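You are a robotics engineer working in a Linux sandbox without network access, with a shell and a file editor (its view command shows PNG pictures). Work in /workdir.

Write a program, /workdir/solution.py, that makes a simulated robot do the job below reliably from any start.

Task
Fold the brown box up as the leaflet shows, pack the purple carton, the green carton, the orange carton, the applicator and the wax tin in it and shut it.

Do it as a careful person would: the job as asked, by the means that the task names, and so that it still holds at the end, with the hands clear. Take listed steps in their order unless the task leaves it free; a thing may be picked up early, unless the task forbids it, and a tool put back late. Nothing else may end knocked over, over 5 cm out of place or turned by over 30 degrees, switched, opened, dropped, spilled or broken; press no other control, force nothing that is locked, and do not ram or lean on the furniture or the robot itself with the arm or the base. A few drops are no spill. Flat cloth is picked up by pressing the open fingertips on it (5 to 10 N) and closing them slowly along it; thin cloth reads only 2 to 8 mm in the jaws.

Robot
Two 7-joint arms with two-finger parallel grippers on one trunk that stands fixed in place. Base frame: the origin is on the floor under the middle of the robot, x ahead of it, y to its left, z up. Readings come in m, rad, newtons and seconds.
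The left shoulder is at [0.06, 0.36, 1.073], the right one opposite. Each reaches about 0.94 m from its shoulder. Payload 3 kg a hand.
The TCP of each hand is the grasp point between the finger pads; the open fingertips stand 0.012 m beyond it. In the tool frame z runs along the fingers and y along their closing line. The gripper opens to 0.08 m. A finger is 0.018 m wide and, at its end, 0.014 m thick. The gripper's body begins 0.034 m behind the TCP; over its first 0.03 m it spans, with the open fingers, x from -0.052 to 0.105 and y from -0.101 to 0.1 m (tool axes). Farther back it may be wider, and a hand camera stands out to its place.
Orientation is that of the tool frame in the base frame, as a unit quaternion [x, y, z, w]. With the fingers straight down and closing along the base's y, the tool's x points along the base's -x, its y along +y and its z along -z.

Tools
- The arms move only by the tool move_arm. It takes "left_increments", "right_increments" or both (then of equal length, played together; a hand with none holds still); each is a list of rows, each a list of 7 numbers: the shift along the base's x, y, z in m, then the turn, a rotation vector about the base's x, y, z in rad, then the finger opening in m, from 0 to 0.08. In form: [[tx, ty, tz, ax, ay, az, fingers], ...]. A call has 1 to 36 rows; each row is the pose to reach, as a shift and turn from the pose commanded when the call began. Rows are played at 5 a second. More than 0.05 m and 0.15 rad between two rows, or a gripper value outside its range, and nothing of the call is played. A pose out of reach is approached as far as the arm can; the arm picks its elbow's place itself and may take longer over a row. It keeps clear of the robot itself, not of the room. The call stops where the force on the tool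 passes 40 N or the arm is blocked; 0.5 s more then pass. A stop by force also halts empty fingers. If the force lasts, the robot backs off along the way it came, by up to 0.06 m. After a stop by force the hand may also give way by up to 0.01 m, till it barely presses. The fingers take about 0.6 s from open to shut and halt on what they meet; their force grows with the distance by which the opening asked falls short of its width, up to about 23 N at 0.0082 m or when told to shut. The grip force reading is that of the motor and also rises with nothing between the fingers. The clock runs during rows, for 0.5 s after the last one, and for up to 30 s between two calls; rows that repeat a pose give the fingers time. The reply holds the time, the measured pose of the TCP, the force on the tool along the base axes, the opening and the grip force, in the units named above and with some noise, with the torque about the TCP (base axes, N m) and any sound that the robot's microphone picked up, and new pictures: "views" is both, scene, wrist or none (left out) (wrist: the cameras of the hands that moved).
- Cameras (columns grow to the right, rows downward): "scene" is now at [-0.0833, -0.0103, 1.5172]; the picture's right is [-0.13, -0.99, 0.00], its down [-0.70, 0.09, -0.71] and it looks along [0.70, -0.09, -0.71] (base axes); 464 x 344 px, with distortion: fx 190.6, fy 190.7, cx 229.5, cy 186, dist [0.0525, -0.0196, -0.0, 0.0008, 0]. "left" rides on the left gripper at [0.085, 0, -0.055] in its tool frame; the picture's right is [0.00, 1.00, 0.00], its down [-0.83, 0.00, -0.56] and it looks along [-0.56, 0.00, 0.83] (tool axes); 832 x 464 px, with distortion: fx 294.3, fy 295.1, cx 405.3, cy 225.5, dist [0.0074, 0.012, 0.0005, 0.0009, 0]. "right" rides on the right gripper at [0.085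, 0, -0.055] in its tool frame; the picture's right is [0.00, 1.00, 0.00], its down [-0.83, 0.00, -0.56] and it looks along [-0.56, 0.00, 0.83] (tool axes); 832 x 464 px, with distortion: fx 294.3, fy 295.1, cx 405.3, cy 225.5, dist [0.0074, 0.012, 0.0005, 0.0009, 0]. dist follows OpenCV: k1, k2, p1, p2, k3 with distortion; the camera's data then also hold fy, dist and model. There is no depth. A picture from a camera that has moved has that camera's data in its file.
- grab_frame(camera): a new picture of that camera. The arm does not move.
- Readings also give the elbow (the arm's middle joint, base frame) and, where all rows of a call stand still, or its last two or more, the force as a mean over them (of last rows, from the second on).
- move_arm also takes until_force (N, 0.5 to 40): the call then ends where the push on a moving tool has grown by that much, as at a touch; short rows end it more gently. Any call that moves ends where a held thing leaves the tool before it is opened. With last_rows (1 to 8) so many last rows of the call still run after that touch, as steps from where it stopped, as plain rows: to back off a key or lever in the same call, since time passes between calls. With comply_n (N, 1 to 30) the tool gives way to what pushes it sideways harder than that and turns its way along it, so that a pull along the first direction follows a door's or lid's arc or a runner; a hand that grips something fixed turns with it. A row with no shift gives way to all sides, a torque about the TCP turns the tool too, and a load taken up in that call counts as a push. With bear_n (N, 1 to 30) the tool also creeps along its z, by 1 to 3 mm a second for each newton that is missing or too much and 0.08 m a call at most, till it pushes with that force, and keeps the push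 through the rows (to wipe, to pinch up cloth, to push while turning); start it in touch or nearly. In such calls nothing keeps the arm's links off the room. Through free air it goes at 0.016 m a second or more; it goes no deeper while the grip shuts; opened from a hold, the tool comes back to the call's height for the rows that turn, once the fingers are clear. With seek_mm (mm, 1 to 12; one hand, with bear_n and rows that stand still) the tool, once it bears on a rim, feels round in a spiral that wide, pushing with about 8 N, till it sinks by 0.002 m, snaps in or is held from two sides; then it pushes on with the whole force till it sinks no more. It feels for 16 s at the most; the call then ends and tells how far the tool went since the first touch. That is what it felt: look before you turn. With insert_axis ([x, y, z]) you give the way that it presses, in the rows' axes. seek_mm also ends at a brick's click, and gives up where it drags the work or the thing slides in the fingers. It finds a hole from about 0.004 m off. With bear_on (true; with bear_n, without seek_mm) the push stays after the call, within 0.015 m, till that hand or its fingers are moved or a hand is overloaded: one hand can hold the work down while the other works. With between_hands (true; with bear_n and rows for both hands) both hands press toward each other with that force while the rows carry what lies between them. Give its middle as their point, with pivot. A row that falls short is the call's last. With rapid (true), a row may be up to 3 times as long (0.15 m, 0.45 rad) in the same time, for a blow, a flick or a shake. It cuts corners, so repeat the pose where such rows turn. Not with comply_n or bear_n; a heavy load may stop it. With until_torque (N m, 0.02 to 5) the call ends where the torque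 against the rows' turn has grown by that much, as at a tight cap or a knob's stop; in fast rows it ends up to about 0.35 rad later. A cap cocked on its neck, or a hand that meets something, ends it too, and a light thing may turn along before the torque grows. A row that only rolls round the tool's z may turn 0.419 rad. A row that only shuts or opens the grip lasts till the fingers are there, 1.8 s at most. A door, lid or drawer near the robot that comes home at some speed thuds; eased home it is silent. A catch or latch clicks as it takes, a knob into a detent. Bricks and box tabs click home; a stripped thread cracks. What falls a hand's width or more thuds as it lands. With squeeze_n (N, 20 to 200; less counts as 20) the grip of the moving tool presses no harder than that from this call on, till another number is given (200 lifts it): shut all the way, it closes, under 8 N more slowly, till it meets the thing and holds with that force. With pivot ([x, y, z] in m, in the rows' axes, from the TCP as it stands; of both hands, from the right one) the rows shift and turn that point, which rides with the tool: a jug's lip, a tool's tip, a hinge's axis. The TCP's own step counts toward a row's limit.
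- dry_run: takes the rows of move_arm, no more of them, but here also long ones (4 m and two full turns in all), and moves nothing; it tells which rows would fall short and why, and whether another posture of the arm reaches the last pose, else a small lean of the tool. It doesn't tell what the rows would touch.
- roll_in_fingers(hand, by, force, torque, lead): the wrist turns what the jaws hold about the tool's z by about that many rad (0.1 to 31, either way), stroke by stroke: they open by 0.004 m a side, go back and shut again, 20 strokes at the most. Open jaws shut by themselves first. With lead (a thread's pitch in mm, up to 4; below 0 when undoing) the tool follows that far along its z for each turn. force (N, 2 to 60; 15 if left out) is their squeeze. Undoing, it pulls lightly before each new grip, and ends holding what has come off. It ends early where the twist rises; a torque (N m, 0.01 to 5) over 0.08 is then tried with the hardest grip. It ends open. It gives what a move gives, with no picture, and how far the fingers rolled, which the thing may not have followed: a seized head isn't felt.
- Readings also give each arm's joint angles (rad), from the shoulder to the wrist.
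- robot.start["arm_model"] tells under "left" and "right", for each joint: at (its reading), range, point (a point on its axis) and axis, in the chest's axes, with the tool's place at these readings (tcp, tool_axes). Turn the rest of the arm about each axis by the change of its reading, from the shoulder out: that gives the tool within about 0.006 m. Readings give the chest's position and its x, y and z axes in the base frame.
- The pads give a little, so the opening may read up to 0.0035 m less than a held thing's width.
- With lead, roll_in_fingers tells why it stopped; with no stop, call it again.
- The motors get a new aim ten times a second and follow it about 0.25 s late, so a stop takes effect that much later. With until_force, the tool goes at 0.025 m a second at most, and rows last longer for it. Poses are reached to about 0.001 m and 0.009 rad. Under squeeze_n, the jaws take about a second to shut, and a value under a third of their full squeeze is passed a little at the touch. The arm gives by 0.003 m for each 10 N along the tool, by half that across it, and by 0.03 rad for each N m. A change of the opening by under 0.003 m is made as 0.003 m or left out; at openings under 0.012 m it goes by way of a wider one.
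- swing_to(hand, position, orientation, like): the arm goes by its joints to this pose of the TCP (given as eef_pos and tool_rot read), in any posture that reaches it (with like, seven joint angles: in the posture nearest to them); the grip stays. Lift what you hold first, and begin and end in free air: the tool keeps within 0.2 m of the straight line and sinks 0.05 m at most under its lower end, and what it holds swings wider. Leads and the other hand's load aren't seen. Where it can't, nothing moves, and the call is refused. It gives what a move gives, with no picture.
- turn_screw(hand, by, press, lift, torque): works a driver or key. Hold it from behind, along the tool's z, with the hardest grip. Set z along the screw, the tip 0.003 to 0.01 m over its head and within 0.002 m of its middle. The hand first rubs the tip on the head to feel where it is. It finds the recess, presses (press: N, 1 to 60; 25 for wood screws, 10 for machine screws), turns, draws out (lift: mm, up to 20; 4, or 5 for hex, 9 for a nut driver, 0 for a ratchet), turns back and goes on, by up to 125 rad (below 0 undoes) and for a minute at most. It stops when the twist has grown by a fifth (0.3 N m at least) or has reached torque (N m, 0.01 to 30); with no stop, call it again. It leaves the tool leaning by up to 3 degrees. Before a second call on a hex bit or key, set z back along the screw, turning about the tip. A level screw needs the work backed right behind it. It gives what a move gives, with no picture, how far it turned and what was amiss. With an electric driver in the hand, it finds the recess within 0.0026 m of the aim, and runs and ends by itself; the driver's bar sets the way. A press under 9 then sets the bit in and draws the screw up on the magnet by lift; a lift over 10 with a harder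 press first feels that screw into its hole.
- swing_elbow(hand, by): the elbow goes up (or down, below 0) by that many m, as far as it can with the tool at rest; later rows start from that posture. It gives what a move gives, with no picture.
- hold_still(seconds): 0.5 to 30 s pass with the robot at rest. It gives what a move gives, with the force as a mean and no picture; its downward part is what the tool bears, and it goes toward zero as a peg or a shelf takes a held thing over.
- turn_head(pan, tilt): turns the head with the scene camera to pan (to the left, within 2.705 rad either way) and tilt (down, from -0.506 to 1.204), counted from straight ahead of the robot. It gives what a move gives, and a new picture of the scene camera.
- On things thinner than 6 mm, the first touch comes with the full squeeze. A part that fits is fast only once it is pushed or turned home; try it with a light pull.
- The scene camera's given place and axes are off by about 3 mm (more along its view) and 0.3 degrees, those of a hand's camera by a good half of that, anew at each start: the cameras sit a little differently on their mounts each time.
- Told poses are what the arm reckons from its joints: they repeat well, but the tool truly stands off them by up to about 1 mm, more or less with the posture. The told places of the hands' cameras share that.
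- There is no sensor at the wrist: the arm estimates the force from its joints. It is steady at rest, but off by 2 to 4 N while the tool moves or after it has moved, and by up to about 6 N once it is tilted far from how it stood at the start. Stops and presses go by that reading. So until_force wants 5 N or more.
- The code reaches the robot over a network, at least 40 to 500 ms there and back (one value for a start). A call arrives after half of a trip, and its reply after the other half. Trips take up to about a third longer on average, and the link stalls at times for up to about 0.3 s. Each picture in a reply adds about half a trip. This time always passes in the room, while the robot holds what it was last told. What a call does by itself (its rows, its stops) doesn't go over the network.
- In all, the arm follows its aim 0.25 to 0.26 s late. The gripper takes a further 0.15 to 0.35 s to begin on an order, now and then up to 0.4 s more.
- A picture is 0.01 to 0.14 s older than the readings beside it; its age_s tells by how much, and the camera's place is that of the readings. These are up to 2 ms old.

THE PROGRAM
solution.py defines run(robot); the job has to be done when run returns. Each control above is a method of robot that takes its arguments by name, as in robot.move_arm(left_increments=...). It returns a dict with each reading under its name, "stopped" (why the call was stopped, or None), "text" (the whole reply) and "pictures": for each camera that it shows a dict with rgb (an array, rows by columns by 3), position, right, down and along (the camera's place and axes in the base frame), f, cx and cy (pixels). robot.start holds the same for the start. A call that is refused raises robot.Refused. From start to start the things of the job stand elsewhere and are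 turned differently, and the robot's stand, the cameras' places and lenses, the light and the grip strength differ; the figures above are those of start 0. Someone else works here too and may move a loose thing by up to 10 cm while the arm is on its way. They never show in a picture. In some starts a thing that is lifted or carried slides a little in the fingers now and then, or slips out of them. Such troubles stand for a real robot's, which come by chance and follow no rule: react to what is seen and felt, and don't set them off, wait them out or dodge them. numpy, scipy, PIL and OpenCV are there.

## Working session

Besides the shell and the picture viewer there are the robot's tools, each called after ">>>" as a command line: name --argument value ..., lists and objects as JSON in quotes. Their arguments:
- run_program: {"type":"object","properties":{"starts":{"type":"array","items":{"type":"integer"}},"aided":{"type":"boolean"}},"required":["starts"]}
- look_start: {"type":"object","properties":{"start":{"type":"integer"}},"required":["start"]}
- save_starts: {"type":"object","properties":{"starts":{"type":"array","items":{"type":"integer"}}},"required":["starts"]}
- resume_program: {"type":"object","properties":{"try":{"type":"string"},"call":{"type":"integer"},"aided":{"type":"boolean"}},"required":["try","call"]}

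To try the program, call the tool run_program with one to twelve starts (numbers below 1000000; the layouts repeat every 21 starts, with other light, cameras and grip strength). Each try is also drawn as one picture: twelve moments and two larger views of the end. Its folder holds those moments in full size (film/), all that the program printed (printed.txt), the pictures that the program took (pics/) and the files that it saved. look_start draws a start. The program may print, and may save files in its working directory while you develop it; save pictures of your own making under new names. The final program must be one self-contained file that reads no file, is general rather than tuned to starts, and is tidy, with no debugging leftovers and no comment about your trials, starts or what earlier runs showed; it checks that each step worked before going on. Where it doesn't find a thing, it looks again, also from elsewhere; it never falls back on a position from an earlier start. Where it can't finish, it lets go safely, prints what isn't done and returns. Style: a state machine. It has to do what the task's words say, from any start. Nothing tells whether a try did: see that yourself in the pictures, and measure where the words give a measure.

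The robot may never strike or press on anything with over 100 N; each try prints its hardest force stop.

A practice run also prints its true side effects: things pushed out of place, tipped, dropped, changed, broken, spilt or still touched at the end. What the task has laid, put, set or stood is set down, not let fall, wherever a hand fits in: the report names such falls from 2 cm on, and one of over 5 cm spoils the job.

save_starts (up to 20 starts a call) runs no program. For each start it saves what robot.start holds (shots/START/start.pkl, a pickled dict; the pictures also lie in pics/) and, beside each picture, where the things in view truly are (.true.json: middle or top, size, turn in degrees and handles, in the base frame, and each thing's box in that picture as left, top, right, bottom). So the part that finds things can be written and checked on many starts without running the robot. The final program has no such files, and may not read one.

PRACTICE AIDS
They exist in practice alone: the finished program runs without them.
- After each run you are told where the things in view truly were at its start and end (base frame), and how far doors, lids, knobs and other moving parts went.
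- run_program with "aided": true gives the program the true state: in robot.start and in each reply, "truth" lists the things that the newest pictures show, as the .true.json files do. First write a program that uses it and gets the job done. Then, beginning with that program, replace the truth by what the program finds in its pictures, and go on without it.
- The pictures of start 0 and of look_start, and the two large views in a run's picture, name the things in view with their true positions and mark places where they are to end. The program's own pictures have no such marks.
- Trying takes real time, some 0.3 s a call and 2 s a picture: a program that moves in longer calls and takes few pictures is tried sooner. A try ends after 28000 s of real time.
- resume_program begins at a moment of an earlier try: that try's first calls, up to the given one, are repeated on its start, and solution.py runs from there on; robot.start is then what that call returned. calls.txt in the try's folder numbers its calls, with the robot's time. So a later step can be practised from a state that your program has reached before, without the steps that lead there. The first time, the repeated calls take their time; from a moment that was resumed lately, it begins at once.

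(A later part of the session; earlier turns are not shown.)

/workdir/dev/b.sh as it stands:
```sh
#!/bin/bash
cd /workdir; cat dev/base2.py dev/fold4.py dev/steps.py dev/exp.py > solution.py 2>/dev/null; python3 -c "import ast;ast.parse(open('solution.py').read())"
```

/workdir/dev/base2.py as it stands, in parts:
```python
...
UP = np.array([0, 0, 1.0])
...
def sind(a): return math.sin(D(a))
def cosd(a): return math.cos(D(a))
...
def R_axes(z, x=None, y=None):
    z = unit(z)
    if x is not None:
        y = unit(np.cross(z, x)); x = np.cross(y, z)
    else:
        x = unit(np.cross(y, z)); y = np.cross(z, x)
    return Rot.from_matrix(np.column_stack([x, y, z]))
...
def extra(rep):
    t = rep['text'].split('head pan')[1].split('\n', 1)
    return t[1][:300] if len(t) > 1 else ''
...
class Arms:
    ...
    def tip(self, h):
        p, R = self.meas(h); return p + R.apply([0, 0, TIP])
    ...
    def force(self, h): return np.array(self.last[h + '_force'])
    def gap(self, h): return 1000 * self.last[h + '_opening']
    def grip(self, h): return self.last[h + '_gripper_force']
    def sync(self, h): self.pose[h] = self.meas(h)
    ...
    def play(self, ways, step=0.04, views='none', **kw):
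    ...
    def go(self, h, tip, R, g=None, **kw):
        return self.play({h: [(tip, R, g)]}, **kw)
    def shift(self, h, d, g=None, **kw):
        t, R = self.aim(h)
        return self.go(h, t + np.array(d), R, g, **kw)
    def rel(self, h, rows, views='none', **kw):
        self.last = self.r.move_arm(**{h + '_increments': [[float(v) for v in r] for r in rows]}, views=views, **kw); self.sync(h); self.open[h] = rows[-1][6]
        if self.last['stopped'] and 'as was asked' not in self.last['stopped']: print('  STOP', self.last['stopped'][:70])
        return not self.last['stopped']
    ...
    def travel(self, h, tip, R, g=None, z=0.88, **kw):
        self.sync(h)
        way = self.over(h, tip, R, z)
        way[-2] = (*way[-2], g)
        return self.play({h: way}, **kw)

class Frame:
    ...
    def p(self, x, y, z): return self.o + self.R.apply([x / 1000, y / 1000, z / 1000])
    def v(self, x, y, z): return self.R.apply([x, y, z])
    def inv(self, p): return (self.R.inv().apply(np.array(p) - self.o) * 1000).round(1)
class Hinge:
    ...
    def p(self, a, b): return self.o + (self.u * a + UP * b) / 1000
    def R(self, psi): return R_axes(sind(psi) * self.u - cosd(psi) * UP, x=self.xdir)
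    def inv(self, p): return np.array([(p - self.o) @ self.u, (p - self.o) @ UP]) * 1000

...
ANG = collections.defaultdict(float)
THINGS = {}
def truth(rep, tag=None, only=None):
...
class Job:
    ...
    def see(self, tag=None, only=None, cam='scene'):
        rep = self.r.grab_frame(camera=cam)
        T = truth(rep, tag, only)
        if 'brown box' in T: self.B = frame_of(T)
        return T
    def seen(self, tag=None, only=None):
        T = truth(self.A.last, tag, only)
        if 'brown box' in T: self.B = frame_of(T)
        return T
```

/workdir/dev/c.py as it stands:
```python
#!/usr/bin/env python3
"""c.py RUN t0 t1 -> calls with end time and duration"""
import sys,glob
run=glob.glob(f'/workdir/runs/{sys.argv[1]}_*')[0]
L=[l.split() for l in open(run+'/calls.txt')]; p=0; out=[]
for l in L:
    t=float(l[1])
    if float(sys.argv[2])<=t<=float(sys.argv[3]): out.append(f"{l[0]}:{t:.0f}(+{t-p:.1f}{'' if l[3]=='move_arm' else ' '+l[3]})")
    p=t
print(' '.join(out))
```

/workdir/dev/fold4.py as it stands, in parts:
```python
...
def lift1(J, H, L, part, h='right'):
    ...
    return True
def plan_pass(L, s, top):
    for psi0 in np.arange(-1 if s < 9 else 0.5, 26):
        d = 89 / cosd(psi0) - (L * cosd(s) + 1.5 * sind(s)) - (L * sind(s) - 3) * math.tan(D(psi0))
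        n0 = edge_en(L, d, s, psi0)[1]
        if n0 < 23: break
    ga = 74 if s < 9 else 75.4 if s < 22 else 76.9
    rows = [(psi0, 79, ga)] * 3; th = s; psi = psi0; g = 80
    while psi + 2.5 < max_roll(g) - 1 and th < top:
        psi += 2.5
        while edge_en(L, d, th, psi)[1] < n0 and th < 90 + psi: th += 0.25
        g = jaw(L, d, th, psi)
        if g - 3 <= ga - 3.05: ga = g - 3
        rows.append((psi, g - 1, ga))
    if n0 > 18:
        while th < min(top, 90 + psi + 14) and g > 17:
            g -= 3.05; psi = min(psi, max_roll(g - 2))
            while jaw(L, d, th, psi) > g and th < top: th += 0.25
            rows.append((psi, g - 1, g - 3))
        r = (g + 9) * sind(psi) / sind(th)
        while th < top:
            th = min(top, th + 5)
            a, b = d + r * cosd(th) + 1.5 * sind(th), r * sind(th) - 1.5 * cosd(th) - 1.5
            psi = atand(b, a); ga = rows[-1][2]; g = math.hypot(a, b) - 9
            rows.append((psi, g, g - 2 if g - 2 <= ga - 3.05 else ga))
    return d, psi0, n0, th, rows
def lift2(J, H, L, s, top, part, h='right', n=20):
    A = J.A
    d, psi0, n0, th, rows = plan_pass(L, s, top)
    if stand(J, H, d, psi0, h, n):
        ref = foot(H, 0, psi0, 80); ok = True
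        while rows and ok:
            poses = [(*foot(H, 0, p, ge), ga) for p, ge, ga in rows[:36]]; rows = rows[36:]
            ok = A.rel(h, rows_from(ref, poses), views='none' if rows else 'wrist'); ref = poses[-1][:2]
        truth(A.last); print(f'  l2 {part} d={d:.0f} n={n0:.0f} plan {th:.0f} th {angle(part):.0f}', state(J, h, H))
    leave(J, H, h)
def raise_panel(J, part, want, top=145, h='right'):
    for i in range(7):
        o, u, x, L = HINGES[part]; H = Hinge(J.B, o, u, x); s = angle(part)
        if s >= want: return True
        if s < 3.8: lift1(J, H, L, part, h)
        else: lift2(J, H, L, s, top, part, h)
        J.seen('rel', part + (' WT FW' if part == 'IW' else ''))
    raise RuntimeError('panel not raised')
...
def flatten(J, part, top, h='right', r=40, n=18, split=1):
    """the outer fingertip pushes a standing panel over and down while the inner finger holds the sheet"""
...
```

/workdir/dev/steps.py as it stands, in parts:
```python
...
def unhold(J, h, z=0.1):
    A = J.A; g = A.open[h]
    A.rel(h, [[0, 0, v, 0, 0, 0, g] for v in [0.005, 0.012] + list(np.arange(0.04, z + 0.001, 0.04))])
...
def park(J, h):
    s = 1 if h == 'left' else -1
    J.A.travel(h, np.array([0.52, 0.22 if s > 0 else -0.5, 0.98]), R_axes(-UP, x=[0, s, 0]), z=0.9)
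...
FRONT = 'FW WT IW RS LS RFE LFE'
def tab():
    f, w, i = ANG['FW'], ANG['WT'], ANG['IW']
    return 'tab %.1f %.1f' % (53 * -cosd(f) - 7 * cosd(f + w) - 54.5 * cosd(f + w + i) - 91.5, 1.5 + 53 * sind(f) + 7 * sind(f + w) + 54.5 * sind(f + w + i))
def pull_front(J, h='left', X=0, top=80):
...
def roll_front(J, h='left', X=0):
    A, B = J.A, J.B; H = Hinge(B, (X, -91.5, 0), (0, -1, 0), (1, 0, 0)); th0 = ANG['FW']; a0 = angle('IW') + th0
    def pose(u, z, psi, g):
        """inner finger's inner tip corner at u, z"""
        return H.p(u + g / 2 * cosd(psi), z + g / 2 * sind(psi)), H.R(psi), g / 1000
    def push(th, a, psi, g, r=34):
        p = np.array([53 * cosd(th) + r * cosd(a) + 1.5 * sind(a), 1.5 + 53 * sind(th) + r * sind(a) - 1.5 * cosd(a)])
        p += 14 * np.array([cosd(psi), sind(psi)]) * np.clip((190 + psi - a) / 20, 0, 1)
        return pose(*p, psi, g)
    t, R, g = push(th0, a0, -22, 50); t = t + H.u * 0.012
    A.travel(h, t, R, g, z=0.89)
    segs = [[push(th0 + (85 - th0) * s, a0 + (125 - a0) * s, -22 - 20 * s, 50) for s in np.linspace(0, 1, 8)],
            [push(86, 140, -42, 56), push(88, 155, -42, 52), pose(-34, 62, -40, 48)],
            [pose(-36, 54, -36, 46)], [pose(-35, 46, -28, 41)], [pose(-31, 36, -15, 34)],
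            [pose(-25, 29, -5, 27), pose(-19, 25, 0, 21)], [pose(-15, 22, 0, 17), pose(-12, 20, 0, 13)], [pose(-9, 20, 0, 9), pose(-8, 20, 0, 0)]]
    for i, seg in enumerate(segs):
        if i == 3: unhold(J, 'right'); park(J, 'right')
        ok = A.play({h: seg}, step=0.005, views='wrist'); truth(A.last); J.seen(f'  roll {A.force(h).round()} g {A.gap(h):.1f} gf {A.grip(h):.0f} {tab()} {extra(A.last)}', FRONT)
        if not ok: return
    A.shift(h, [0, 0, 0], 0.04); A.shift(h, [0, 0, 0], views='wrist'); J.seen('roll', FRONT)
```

>>> resume_program --try "048_start0" --call 142 --aided true

```text
start 0: the program ran to its end; ended at 432 s after 25 calls; force stops 1, the hardest at 46 N; side effects: care box inner is still touched; picture: runs/049_start0/film.png
truly, at the start (base frame, m): brown box middle [0.702, -0.223, 0.741], turned 176.0 degrees; purple carton middle [0.873, 0.088, 0.757], turned 68.0 degrees; brown box inside top [0.702, -0.224, 0.743], turned 176.0 degrees; green carton middle [0.813, 0.113, 0.753], turned 68.0 degrees; orange carton middle [0.753, 0.137, 0.754], turned 68.0 degrees; applicator middle [0.699, 0.16, 0.755], turned 68.0 degrees; wax tin middle [0.639, 0.184, 0.754], turned 68.0 degrees; brown box right side middle [0.574, -0.214, 0.741], turned to 0.0 degrees (shut 90.0, open 0.0); brown box right front ear middle [0.583, -0.096, 0.741], turned to -0.0 degrees (shut 90.0, open 0.0); brown box right back ear middle [0.566, -0.331, 0.741], turned to 0.0 degrees (shut 90.0, open 0.0); brown box front wall middle [0.711, -0.105, 0.741], turned to -0.0 degrees (shut 90.0, open 0.0); brown box back wall middle [0.694, -0.341, 0.741], turned to -0.0 degrees (shut 90.0, open 0.0); blue goods tray middle [0.757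, 0.136, 0.744], turned 68.0 degrees; brown box wall top middle [0.713, -0.075, 0.741], turned to -0.0 degrees (shut 90.0, open 0.0); brown box right lid wing middle [0.568, -0.448, 0.741], turned to 0.0 degrees (shut 90.0, open 0.0); brown box inner wall middle [0.715, -0.046, 0.741], turned to -0.0 degrees (shut 90.0, open 0.0)
truly, at the end (base frame, m): brown box middle [0.631, -0.223, 0.741], turned 180.0 degrees; purple carton middle [0.873, 0.088, 0.757], turned 68.0 degrees; brown box inside top [0.631, -0.225, 0.743], turned 180.0 degrees; green carton middle [0.813, 0.113, 0.753], turned 68.0 degrees; orange carton middle [0.753, 0.137, 0.754], turned 68.0 degrees; wax tin middle [0.639, 0.184, 0.754], turned 68.0 degrees; brown box wall top middle [0.632, -0.131, 0.794], turned to 95.6 degrees (shut 90.0, open 0.0); brown box inner wall middle [0.632, -0.16, 0.792], turned to 4.4 degrees (shut 90.0, open 0.0); brown box front wall middle [0.632, -0.13, 0.768], turned to 85.8 degrees (shut 90.0, open 0.0); brown box left front ear middle [0.704, -0.143, 0.767], turned to 105.2 degrees (shut 90.0, open 0.0); brown box right front ear middle [0.56, -0.134, 0.768], turned to 89.4 degrees (shut 90.0, open 0.0); brown box left side middle [0.732, -0.224, 0.768], turned to 91.5 degrees (shut 90.0, open 0.0); brown box right side middle [0.53, -0.222, 0.768], turned to 90.2 degrees (shut 90.0, open 0.0); brown box left back ear middle [0.705, -0.324, 0.767], turned to 64.6 degrees (shut 90.0, open 0.0); brown box right back ear middle [0.552, -0.329, 0.768], turned to 52.5 degrees (shut 90.0, open 0.0); brown box back wall middle [0.63, -0.341, 0.741], turned to -0.0 degrees (shut 90.0, open 0.0)
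truly, parts that move: brown box right side turns from 90 (shut) to 0 (open) degrees: 0 at the start, 0 to 90.3 on the way, 90.2 at the end; brown box right front ear turns from 90 (shut) to 0 (open) degrees: -0 at the start, -0 to 110 on the way, 89.4 at the end; brown box right back ear turns from 90 (shut) to 0 (open) degrees: 0 at the start, 0 to 53 on the way, 52.5 at the end; brown box front wall turns from 90 (shut) to 0 (open) degrees: -0 at the start, -0.1 to 88.4 on the way, 85.8 at the end; brown box back wall turns from 90 (shut) to 0 (open) degrees: -0 at the start, -0.3 to 0.1 on the way, -0 at the end; brown box wall top turns from 90 (shut) to 0 (open) degrees: -0 at the start, -0 to 131.9 on the way, 95.6 at the end; brown box right lid wing turns from 90 (shut) to 0 (open) degrees: 0 at the start, 0 to 0.2 on the way, 0.2 at the end; brown box inner wall turns from 90 (shut) to 0 (open) degrees: -0 at the start, -5.1 to 13.9 on the way, 4.4 at the end
ears LBE=65 LFE=77 LS=80 RBE=53 RFE=77 RS=86 WT=68 (0.626, -0.272, -180.0, 0) t=0
carry LBE=65 LFE=77 RBE=53 RFE=77 RS=86 WT=68 (0.63, -0.21, -180.0, 0) t=386
  hold right 18 [-1. -1. 20.] [-0.1 34.9  5.1]
  gap 2.4
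  pull [ 0.  5. -0.] FW=75 IW=-5 LFE=86 RFE=87 RS=82 WT=32 (0.63, -0.21, -180.0, 0) t=405
pull FW=36 IW=-1 LFE=77 LS=77 RS=82 WT=53 (0.63, -0.21, -180.0, 0) t=409
  roll [ 2.  1. -1.] g 50.5 gf 0 tab -76.2 82.3  FW=52 IW=2 LFE=78 RFE=80 RS=80 WT=86 (0.63, -0.21, -180.0, 0) t=416
  roll [0. 4. 5.] g 48.9 gf 2 tab -36.3 68.6  FW=85 IW=3 LFE=112 RFE=105 RS=83 WT=79 (0.63, -0.21, -180.0, 0) t=418
  roll [ 0.  3. 10.] g 47.8 gf 4 tab -32.1 61.3  FW=88 IW=4 LFE=118 RFE=110 RS=86 WT=82 (0.63, -0.21, -180.0, 0) t=420
  roll [-1.  1.  9.] g 43.5 gf 6 tab -31.8 49.8  FW=88 IW=5 LFE=117 LS=92 RFE=90 RS=90 WT=91 (0.63, -0.211, -180.0, 0) t=427
  roll [-5.  2. 24.] g 39.4 gf 11 tab -31.9 49.1  FW=88 IW=7 LFE=117 LS=92 RFE=90 RS=90 WT=90 (0.63, -0.212, 180.0, 0) t=429
  roll [-7. -0. 39.] g 37.8 gf 20 tab -32.0 48.6  FW=88 IW=9 LFE=116 LS=92 RFE=90 RS=90 WT=89 (0.63, -0.212, 180.0, 0) t=431
  STOP stopped in row 2 (left hand): the force on the tool passed its limit a
  roll [2. 1. 4.] g 29.7 gf 1 tab -34.3 48.8 stops so far: 1, the hardest at 46 N
stopped in row 2 (left hand): the force on the tool passed its limit at 46 N (the readings are from after the stop); the commanded pose is now the measured one FW=86 IW=4 LFE=105 LS=92 RFE=89 RS=90 WT=96 (0.632, -0.219, 180.0, 0) t=432
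```

```bash
cd /workdir
python3 dev/c.py 049 380 395; cat >> dev/steps.py <<'EOF'
def hold_ears(J, h='right', n=16):
    """the palm bears on the back ears, which keeps the sides upright and the box still"""
    A, B = J.A, J.B; R = R_axes(-UP, x=B.v(0, 1, 0))
    A.travel(h, B.p(0, 117, 18), R, 0.03, z=0.87)
    A.sync(h)
    A.go(h, B.p(0, 117, 0), R, step=0.002, views='wrist'); J.seen(f'  palm {A.force(h).round()} {J.B.inv(A.tip(h))}', 'RS LS RBE LBE')
    ok = A.rel(h, [[0, 0, 0, 0, 0, 0, 0.03]] * 5, bear_n=n, bear_on=True, views='wrist'); J.seen(f'  palm {A.force(h).round()} {J.B.inv(A.tip(h))}', 'RS LS RBE LBE')
    return ok
EOF
cat > dev/exp.py <<'EOF'

def run(robot):
    J = Job(robot); A = J.A; J.zt = 0.87; J.verbose = False
    J.see('ears')
    hold_ears(J)
    pull_front(J)
    roll_front(J)
EOF
sed -i "s/        if i == 3: unhold(J, 'right'); park(J, 'right')/        if i == 6: unhold(J, 'right')/" dev/steps.py
dev/b.sh
```

```text
145:380(+1.4) 146:382(+2.0) 147:384(+1.4) 148:386(+2.4) 149:388(+2.1) 150:390(+1.4) 151:392(+2.4) 152:393(+1.3)
```

>>> resume_program --try "049_start0" --call 148 --aided true

```text
start 0: the program ran to its end; ended at 436 s after 23 calls; force stops 0; side effects: care box inner is still touched; picture: runs/050_start0/film.png
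truly, at the start (base frame, m): brown box middle [0.702, -0.223, 0.741], turned 176.0 degrees; purple carton middle [0.873, 0.088, 0.757], turned 68.0 degrees; brown box inside top [0.702, -0.224, 0.743], turned 176.0 degrees; green carton middle [0.813, 0.113, 0.753], turned 68.0 degrees; orange carton middle [0.753, 0.137, 0.754], turned 68.0 degrees; applicator middle [0.699, 0.16, 0.755], turned 68.0 degrees; wax tin middle [0.639, 0.184, 0.754], turned 68.0 degrees; brown box right side middle [0.574, -0.214, 0.741], turned to 0.0 degrees (shut 90.0, open 0.0); brown box right front ear middle [0.583, -0.096, 0.741], turned to -0.0 degrees (shut 90.0, open 0.0); brown box right back ear middle [0.566, -0.331, 0.741], turned to 0.0 degrees (shut 90.0, open 0.0); brown box front wall middle [0.711, -0.105, 0.741], turned to -0.0 degrees (shut 90.0, open 0.0); brown box back wall middle [0.694, -0.341, 0.741], turned to -0.0 degrees (shut 90.0, open 0.0); blue goods tray middle [0.757, 0.136, 0.744], turned 68.0 degrees; brown box wall top middle [0.713, -0.075, 0.741], turned to -0.0 degrees (shut 90.0, open 0.0); brown box right lid wing middle [0.568, -0.448, 0.741], turned to 0.0 degrees (shut 90.0, open 0.0); brown box inner wall middle [0.715, -0.046, 0.741], turned to -0.0 degrees (shut 90.0, open 0.0)
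truly, at the end (base frame, m): brown box middle [0.633, -0.206, 0.741], turned 180.0 degrees; brown box inside top [0.633, -0.207, 0.743], turned 180.0 degrees; green carton middle [0.813, 0.113, 0.753], turned 68.0 degrees; orange carton middle [0.753, 0.137, 0.754], turned 68.0 degrees; brown box inner wall middle [0.634, -0.136, 0.773], turned to 46.8 degrees (shut 90.0, open 0.0); brown box front wall middle [0.634, -0.113, 0.768], turned to 88.4 degrees (shut 90.0, open 0.0); brown box wall top middle [0.634, -0.116, 0.794], turned to 96.5 degrees (shut 90.0, open 0.0); brown box back wall middle [0.633, -0.324, 0.741], turned to 0.0 degrees (shut 90.0, open 0.0); brown box right back ear middle [0.552, -0.314, 0.768], turned to 44.0 degrees (shut 90.0, open 0.0); brown box left back ear middle [0.71, -0.311, 0.768], turned to 55.0 degrees (shut 90.0, open 0.0); brown box left side middle [0.734, -0.206, 0.768], turned to 90.9 degrees (shut 90.0, open 0.0); brown box right side middle [0.532, -0.205, 0.768], turned to 90.5 degrees (shut 90.0, open 0.0); brown box lid middle [0.632, -0.437, 0.741], turned to -0.0 degrees (shut 90.0, open 0.0); brown box right lid wing middle [0.514, -0.44, 0.742], turned to 0.1 degrees (shut 90.0, open 0.0); brown box left lid wing middle [0.75, -0.441, 0.742], turned to 0.1 degrees (shut 90.0, open 0.0); brown box lid flap middle [0.632, -0.545, 0.742], turned to 0.0 degrees (shut 90.0, open 0.0)
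truly, parts that move: brown box right side turns from 90 (shut) to 0 (open) degrees: 0 at the start, 0 to 90.5 on the way, 90.5 at the end; brown box right front ear turns from 90 (shut) to 0 (open) degrees: -0 at the start, -0 to 89.7 on the way, 89.5 at the end; brown box right back ear turns from 90 (shut) to 0 (open) degrees: 0 at the start, 0 to 52.6 on the way, 44 at the end; brown box front wall turns from 90 (shut) to 0 (open) degrees: -0 at the start, -0 to 88.9 on the way, 88.4 at the end; brown box back wall turns from 90 (shut) to 0 (open) degrees: -0 at the start, -0 to 1.7 on the way, 0 at the end; brown box wall top turns from 90 (shut) to 0 (open) degrees: -0 at the start, -0 to 97.9 on the way, 96.5 at the end; brown box right lid wing turns from 90 (shut) to 0 (open) degrees: 0 at the start, 0 to 0.2 on the way, 0.1 at the end; brown box inner wall turns from 90 (shut) to 0 (open) degrees: -0 at the start, -5.6 to 63.2 on the way, 46.8 at the end
ears LBE=65 LFE=77 RBE=53 RFE=77 RS=86 WT=68 (0.63, -0.21, -180.0, 0) t=0
  palm [-4. -4. 20.] [ -2.  118.    8.4] LBE=61 LS=82 RBE=49 RS=89 (0.632, -0.209, -180.0, 0) t=392
  palm [-3. -3. 17.] [  0.4 119.    8.3] LBE=60 LS=83 RBE=49 RS=89 (0.632, -0.209, -180.0, 0) t=394
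  gap 2.7
  pull [3. 5. 3.] FW=72 IW=-6 LFE=89 RFE=88 RS=89 (0.633, -0.209, -180.0, 1) t=405
pull FW=33 IW=-1 LFE=87 RFE=85 RS=90 (0.632, -0.209, -180.0, 2) t=409
  roll [ 1.  2. -2.] g 49.7 gf 0 tab -71.3 79.5  FW=55 IW=2 RFE=87 RS=90 WT=89 (0.632, -0.209, -180.0, 2) t=415
  roll [1. 5. 2.] g 48.9 gf 1 tab -36.9 66.5  FW=84 IW=2 LS=91 RFE=89 WT=83 (0.633, -0.21, 180.0, 0) t=418
  roll [-0.  4.  1.] g 46.2 gf 1 tab -31.8 53.8  FW=88 IW=3 LS=91 RFE=90 WT=90 (0.633, -0.21, 180.0, 0) t=419
  roll [-1.  3.  1.] g 41.3 gf 2 tab -34.1 39.6  FW=88 IW=10 LS=91 RFE=90 WT=98 (0.633, -0.21, 180.0, 0) t=421
  ( row 2 (left hand): the held thing left the tool; the commanded pose is now the measured one )
  roll [2. 1. 4.] g 33.2 gf 4 tab -41.3 23.0  FW=88 IW=28 LS=91 RFE=90 WT=98 (0.633, -0.21, 180.0, 0) t=424
  ( row 3 (left hand): the held thing left the tool; the commanded pose is now the measured one )
  roll [ 1. -3.  3.] g 21.9 gf 2 tab -64.3 3.5  FW=89 IW=60 LS=91 RFE=90 WT=98 (0.632, -0.21, -180.0, 0) t=428
  roll [ 0. -2.  7.] g 20.3 gf 20 tab -65.8 3.0  FW=89 IW=63 LS=91 RFE=90 RS=90 WT=97 (0.632, -0.207, 180.0, 0) t=431
  roll [-1.  3.  8.] g 20.0 gf 20 tab -65.8 3.0  FW=89 IW=63 LS=91 RFE=90 RS=90 WT=97 (0.633, -0.207, 180.0, 0) t=432
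roll FW=88 IW=47 LS=91 RFE=90 RS=90 WT=96 (0.633, -0.206, 180.0, 0) t=435
```

```bash
cd /workdir
python3 dev/c.py 050 418 436; cat > dev/exp.py <<'EOF'

def run(robot):
    J = Job(robot); A = J.A; J.zt = 0.87; J.verbose = False
    h = 'left'
    J.see('start', FRONT, cam='left'); B = J.B; H = Hinge(B, (0, -91.5, 0), (0, -1, 0), (1, 0, 0))
    def rep(tag):
        truth(A.last)
        print(f'  {tag} {J.B.inv(A.tip(h))} {A.force(h).round()} g {A.gap(h):.1f} gf {A.grip(h):.0f} {extra(A.last)}', [ANG[k] for k in ('FW', 'WT', 'IW')], tab(), THINGS['brown box']['tilt'])
    def pose(z, psi, g, cmd):
        return H.p(2 - g / 2 * cosd(psi), z - g / 2 * sind(psi)), H.R(psi), cmd / 1000
    unhold(J, 'right')
    A.play({h: [pose(20, 0, 28, 28), pose(13, 0, 28, 28)]}, step=0.003, views='wrist'); rep('down')
    A.play({h: [pose(13, 0, 22, 0)]}, step=0.003, views='wrist'); rep('shut')
    for psi, g in ((-6, 20), (-12, 16), (0, 12), (-10, 10), (0, 10)):
        A.play({h: [pose(13, psi, g, 0)]}, step=0.001, views='wrist'); rep(psi)
    A.shift(h, [0, 0, 0], 0.04); A.shift(h, [0, 0, 0], views='wrist'); rep('open')
EOF
dev/b.sh
```

```text
160:418(+2.6) 161:419(+1.3) 162:421(+1.9) 163:423(+1.9) 164:424(+1.1) 165:426(+2.2) 166:428(+1.1) 167:429(+1.9) 168:431(+1.7) 169:432(+1.4) 170:434(+1.9) 171:435(+1.0)
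```

>>> resume_program --try "050_start0" --call 166 --aided true

```text
start 0: the program ran to its end; ended at 445 s after 11 calls; force stops 0; side effects: none; picture: runs/051_start0/film.png
truly, at the start (base frame, m): brown box middle [0.702, -0.223, 0.741], turned 176.0 degrees; purple carton middle [0.873, 0.088, 0.757], turned 68.0 degrees; brown box inside top [0.702, -0.224, 0.743], turned 176.0 degrees; green carton middle [0.813, 0.113, 0.753], turned 68.0 degrees; orange carton middle [0.753, 0.137, 0.754], turned 68.0 degrees; applicator middle [0.699, 0.16, 0.755], turned 68.0 degrees; wax tin middle [0.639, 0.184, 0.754], turned 68.0 degrees; brown box right side middle [0.574, -0.214, 0.741], turned to 0.0 degrees (shut 90.0, open 0.0); brown box right front ear middle [0.583, -0.096, 0.741], turned to -0.0 degrees (shut 90.0, open 0.0); brown box right back ear middle [0.566, -0.331, 0.741], turned to 0.0 degrees (shut 90.0, open 0.0); brown box front wall middle [0.711, -0.105, 0.741], turned to -0.0 degrees (shut 90.0, open 0.0); brown box back wall middle [0.694, -0.341, 0.741], turned to -0.0 degrees (shut 90.0, open 0.0); blue goods tray middle [0.757, 0.136, 0.744], turned 68.0 degrees; brown box wall top middle [0.713, -0.075, 0.741], turned to -0.0 degrees (shut 90.0, open 0.0); brown box right lid wing middle [0.568, -0.448, 0.741], turned to 0.0 degrees (shut 90.0, open 0.0); brown box inner wall middle [0.715, -0.046, 0.741], turned to -0.0 degrees (shut 90.0, open 0.0)
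truly, at the end (base frame, m): brown box middle [0.633, -0.206, 0.742], turned 180.0 degrees; brown box inside top [0.633, -0.207, 0.743], turned 180.0 degrees; green carton middle [0.813, 0.113, 0.753], turned 68.0 degrees; orange carton middle [0.753, 0.137, 0.754], turned 68.0 degrees; brown box inner wall middle [0.633, -0.124, 0.771], turned to 98.6 degrees (shut 90.0, open 0.0); brown box front wall middle [0.633, -0.114, 0.768], turned to 89.2 degrees (shut 90.0, open 0.0); brown box wall top middle [0.633, -0.117, 0.796], turned to 73.4 degrees (shut 90.0, open 0.0); brown box back wall middle [0.633, -0.324, 0.742], turned to -0.0 degrees (shut 90.0, open 0.0); brown box right back ear middle [0.552, -0.315, 0.768], turned to 44.0 degrees (shut 90.0, open 0.0); brown box left back ear middle [0.711, -0.311, 0.769], turned to 55.0 degrees (shut 90.0, open 0.0); brown box right side middle [0.532, -0.206, 0.768], turned to 90.4 degrees (shut 90.0, open 0.0); brown box left side middle [0.735, -0.206, 0.768], turned to 88.3 degrees (shut 90.0, open 0.0); brown box lid middle [0.633, -0.437, 0.741], turned to 0.0 degrees (shut 90.0, open 0.0); brown box right lid wing middle [0.515, -0.44, 0.742], turned to 0.1 degrees (shut 90.0, open 0.0); brown box left lid wing middle [0.751, -0.44, 0.742], turned to 0.1 degrees (shut 90.0, open 0.0); brown box lid flap middle [0.633, -0.545, 0.742], turned to 0.0 degrees (shut 90.0, open 0.0)
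truly, parts that move: brown box right side turns from 90 (shut) to 0 (open) degrees: 0 at the start, 0 to 90.4 on the way, 90.4 at the end; brown box right front ear turns from 90 (shut) to 0 (open) degrees: -0 at the start, -0 to 89.7 on the way, 89.6 at the end; brown box right back ear turns from 90 (shut) to 0 (open) degrees: 0 at the start, 0 to 52.6 on the way, 44 at the end; brown box front wall turns from 90 (shut) to 0 (open) degrees: -0 at the start, -0 to 89.2 on the way, 89.2 at the end; brown box back wall turns from 90 (shut) to 0 (open) degrees: -0 at the start, -3 to 1.7 on the way, -0 at the end; brown box wall top turns from 90 (shut) to 0 (open) degrees: -0 at the start, -0 to 97.9 on the way, 73.4 at the end; brown box right lid wing turns from 90 (shut) to 0 (open) degrees: 0 at the start, 0 to 0.2 on the way, 0.1 at the end; brown box inner wall turns from 90 (shut) to 0 (open) degrees: -0 at the start, -5.6 to 98.6 on the way, 98.6 at the end
start FW=89 IW=60 LFE=90 RFE=90 WT=98 (0.632, -0.21, -180.0, 0) t=0
  down [ -0.3 -80.7  11.8] [2. 0. 4.] g 29.2 gf 2  [88.8, 97.6, 58.4] tab -62.4 4.4 0
  shut [ -0.9 -83.7  10.9] [0. 1. 2.] g 24.6 gf 22  [88.9, 94.5, 66.3] tab -66.6 3.0 0
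  -6 [ -0.5 -84.9  11.5] [-0. -1. -1.] g 20.8 gf 19  [88.8, 87.0, 77.1] tab -69.6 2.9 0
  -12 [ -0.2 -87.1  12. ] [ 1.  1. -0.] g 17.8 gf 20  [88.8, 79.5, 88.4] tab -73.2 2.9 4
  0 [ -1.1 -87.8  12.6] [1. 1. 4.] g 17.8 gf 20  [89.0, 78.2, 90.4] tab -73.9 2.8 0
  -10 [ -0.9 -89.2  12.7] [0. 0. 2.] g 15.4 gf 15  [89.1, 74.3, 96.9] tab -76.4 2.8 4
  0 [ -1.1 -89.7  12.5] [0. 3. 5.] g 15.7 gf 15  [89.2, 74.2, 97.2] tab -76.6 2.7 0
  open [ -1.  -89.9  12.4] [ 1.  1. -0.] g 40.2 gf 0  [89.2, 73.4, 98.6] tab -77.2 2.7 0
```

```bash
cd /workdir && python3 - <<'EOF'
e=open('dev/exp.py').read()
a=e.index("    unhold(J"); 
e=e[:a]+'''    for k in range(4):
        A.play({h: [pose(14, 8, 24, 24)]}, step=0.003)
        A.play({h: [pose(14, 8, 15, 0)]}, step=0.003, views='wrist'); rep('shut')
        A.play({h: [pose(14, -14, 12, 0)]}, step=0.001, views='wrist'); rep('roll')
        if ANG['WT'] > 80: break
    A.play({h: [pose(14, 0, 12, 0)]}, step=0.003, views='wrist'); rep('up')
    A.shift(h, [0, 0, 0], 0.04); A.shift(h, UP * 0.08, views='wrist'); rep('open')
'''
open('dev/exp.py','w').write(e)
EOF
dev/b.sh; tail -2 runs/051_start0/calls.txt
```

```text
176 443.3 s move_arm
177 444.2 s move_arm
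```

>>> resume_program --try "051_start0" --call 177 --aided true

```text
start 0: the program ran to its end; ended at 459 s after 10 calls; force stops 0; side effects: none; picture: runs/052_start0/film.png
truly, at the start (base frame, m): brown box middle [0.702, -0.223, 0.741], turned 176.0 degrees; purple carton middle [0.873, 0.088, 0.757], turned 68.0 degrees; brown box inside top [0.702, -0.224, 0.743], turned 176.0 degrees; green carton middle [0.813, 0.113, 0.753], turned 68.0 degrees; orange carton middle [0.753, 0.137, 0.754], turned 68.0 degrees; applicator middle [0.699, 0.16, 0.755], turned 68.0 degrees; wax tin middle [0.639, 0.184, 0.754], turned 68.0 degrees; brown box right side middle [0.574, -0.214, 0.741], turned to 0.0 degrees (shut 90.0, open 0.0); brown box right front ear middle [0.583, -0.096, 0.741], turned to -0.0 degrees (shut 90.0, open 0.0); brown box right back ear middle [0.566, -0.331, 0.741], turned to 0.0 degrees (shut 90.0, open 0.0); brown box front wall middle [0.711, -0.105, 0.741], turned to -0.0 degrees (shut 90.0, open 0.0); brown box back wall middle [0.694, -0.341, 0.741], turned to -0.0 degrees (shut 90.0, open 0.0); blue goods tray middle [0.757, 0.136, 0.744], turned 68.0 degrees; brown box wall top middle [0.713, -0.075, 0.741], turned to -0.0 degrees (shut 90.0, open 0.0); brown box right lid wing middle [0.568, -0.448, 0.741], turned to 0.0 degrees (shut 90.0, open 0.0); brown box inner wall middle [0.715, -0.046, 0.741], turned to -0.0 degrees (shut 90.0, open 0.0)
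truly, at the end (base frame, m): brown box middle [0.634, -0.207, 0.742], turned -180.0 degrees; purple carton middle [0.873, 0.088, 0.757], turned 68.0 degrees; brown box inside top [0.634, -0.208, 0.743], turned -180.0 degrees; green carton middle [0.813, 0.113, 0.753], turned 68.0 degrees; orange carton middle [0.753, 0.137, 0.754], turned 68.0 degrees; applicator middle [0.699, 0.16, 0.755], turned 68.0 degrees; brown box wall top middle [0.634, -0.118, 0.795], turned to 82.7 degrees (shut 90.0, open 0.0); brown box inner wall middle [0.634, -0.122, 0.769], turned to 96.5 degrees (shut 90.0, open 0.0); brown box front wall middle [0.634, -0.115, 0.768], turned to 89.5 degrees (shut 90.0, open 0.0); brown box back wall middle [0.634, -0.325, 0.742], turned to -0.0 degrees (shut 90.0, open 0.0); brown box right back ear middle [0.553, -0.316, 0.768], turned to 44.0 degrees (shut 90.0, open 0.0); brown box left back ear middle [0.712, -0.312, 0.768], turned to 55.0 degrees (shut 90.0, open 0.0); brown box lid middle [0.635, -0.438, 0.741], turned to 0.0 degrees (shut 90.0, open 0.0); brown box right side middle [0.533, -0.207, 0.768], turned to 90.4 degrees (shut 90.0, open 0.0); brown box left side middle [0.736, -0.207, 0.768], turned to 88.9 degrees (shut 90.0, open 0.0); brown box right lid wing middle [0.517, -0.442, 0.742], turned to 0.1 degrees (shut 90.0, open 0.0)
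truly, parts that move: brown box right side turns from 90 (shut) to 0 (open) degrees: 0 at the start, 0 to 90.5 on the way, 90.4 at the end; brown box right front ear turns from 90 (shut) to 0 (open) degrees: -0 at the start, -0 to -0 on the way, -0 at the end; brown box right back ear turns from 90 (shut) to 0 (open) degrees: 0 at the start, 0 to 44.2 on the way, 44 at the end; brown box front wall turns from 90 (shut) to 0 (open) degrees: -0 at the start, -0 to 90.4 on the way, 89.5 at the end; brown box back wall turns from 90 (shut) to 0 (open) degrees: -0 at the start, -3 to 0.5 on the way, -0 at the end; brown box wall top turns from 90 (shut) to 0 (open) degrees: -0 at the start, -0 to 97.9 on the way, 82.7 at the end; brown box right lid wing turns from 90 (shut) to 0 (open) degrees: 0 at the start, 0 to 0.1 on the way, 0.1 at the end; brown box inner wall turns from 90 (shut) to 0 (open) degrees: -0 at the start, -0 to 108.1 on the way, 96.5 at the end
start FW=89 IW=99 LS=88 RS=90 WT=73 (0.633, -0.206, 180.0, 0) t=0
  shut [ -0.2 -85.3  11.5] [-0.  1.  2.] g 11.1 gf 23  [90.4, 72.1, 108.1] tab -85.0 2.1 0
  roll [  0.9 -88.2  13.2] [-0. -0. -1.] g 9.2 gf 23  [89.9, 72.4, 107.8] tab -85.0 2.1 13
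  shut [  0.6 -85.4  11.3] [ 1. -0.  2.] g 10.8 gf 22  [90.4, 82.2, 98.3] tab -85.0 0.9 0
  roll [  0.8 -87.   12.9] [ 0.  0. -0.] g 9.2 gf 23  [89.6, 82.2, 98.3] tab -85.0 1.0 13
  up [  0.  -88.   12.4] [ 3.  0. -1.] g 9.2 gf 23  [89.8, 82.3, 98.2] tab -85.0 1.0 1
  open [  0.7 -87.3  91.7] [ 2. -0. -1.] g 40.2 gf 0  [89.5, 82.7, 96.5] tab -83.8 1.0 0
```

```bash
cd /workdir
tail -1 runs/052_start0/calls.txt; python3 - <<'EOF'
s=open('dev/fold4.py').read()
s=s.replace("def plan_pass(L, s, top):\n    for psi0 in np.arange(-1 if s < 9 else 0.5, 26):","def plan_pass(L, s, top, free=False):\n    for psi0 in np.arange(-20 if free else -1 if s < 9 else 0.5, 26):")
s=s.replace("ga = 74 if s < 9 else 75.4 if s < 22 else 76.9","ga = 76.9 if free else 74 if s < 9 else 75.4 if s < 22 else 76.9")
s=s.replace("def lift2(J, H, L, s, top, part, h='right', n=20):","def lift2(J, H, L, s, top, part, h='right', n=20, free=False):")
s=s.replace("plan_pass(L, s, top)\n    if stand","plan_pass(L, s, top, free)\n    if stand")
s=s.replace("def raise_panel(J, part, want, top=145, h='right'):","def raise_panel(J, part, want, top=145, h='right', free=False):")
s=s.replace("        if s < 3.8: lift1(J, H, L, part, h)\n        else: lift2(J, H, L, s, top, part, h)","        if s < 3.8 and not free: lift1(J, H, L, part, h)\n        else: lift2(J, H, L, s, top, part, h, free=free)")
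open('dev/fold4.py','w').write(s)
open('dev/exp.py','w').write('''
def run(robot):
    J = Job(robot); A = J.A; J.zt = 0.87; J.verbose = False
    J.see('start'); park(J, 'left')
    raise_panel(J, 'FL', 60, 140)
    flatten(J, 'FL', 178)
    raise_panel(J, 'RW', 40, 95, free=True)
    raise_panel(J, 'LW', 40, 95)
    J.see('end')
''')
EOF
dev/b.sh
```

```text
187 458.7 s move_arm
```

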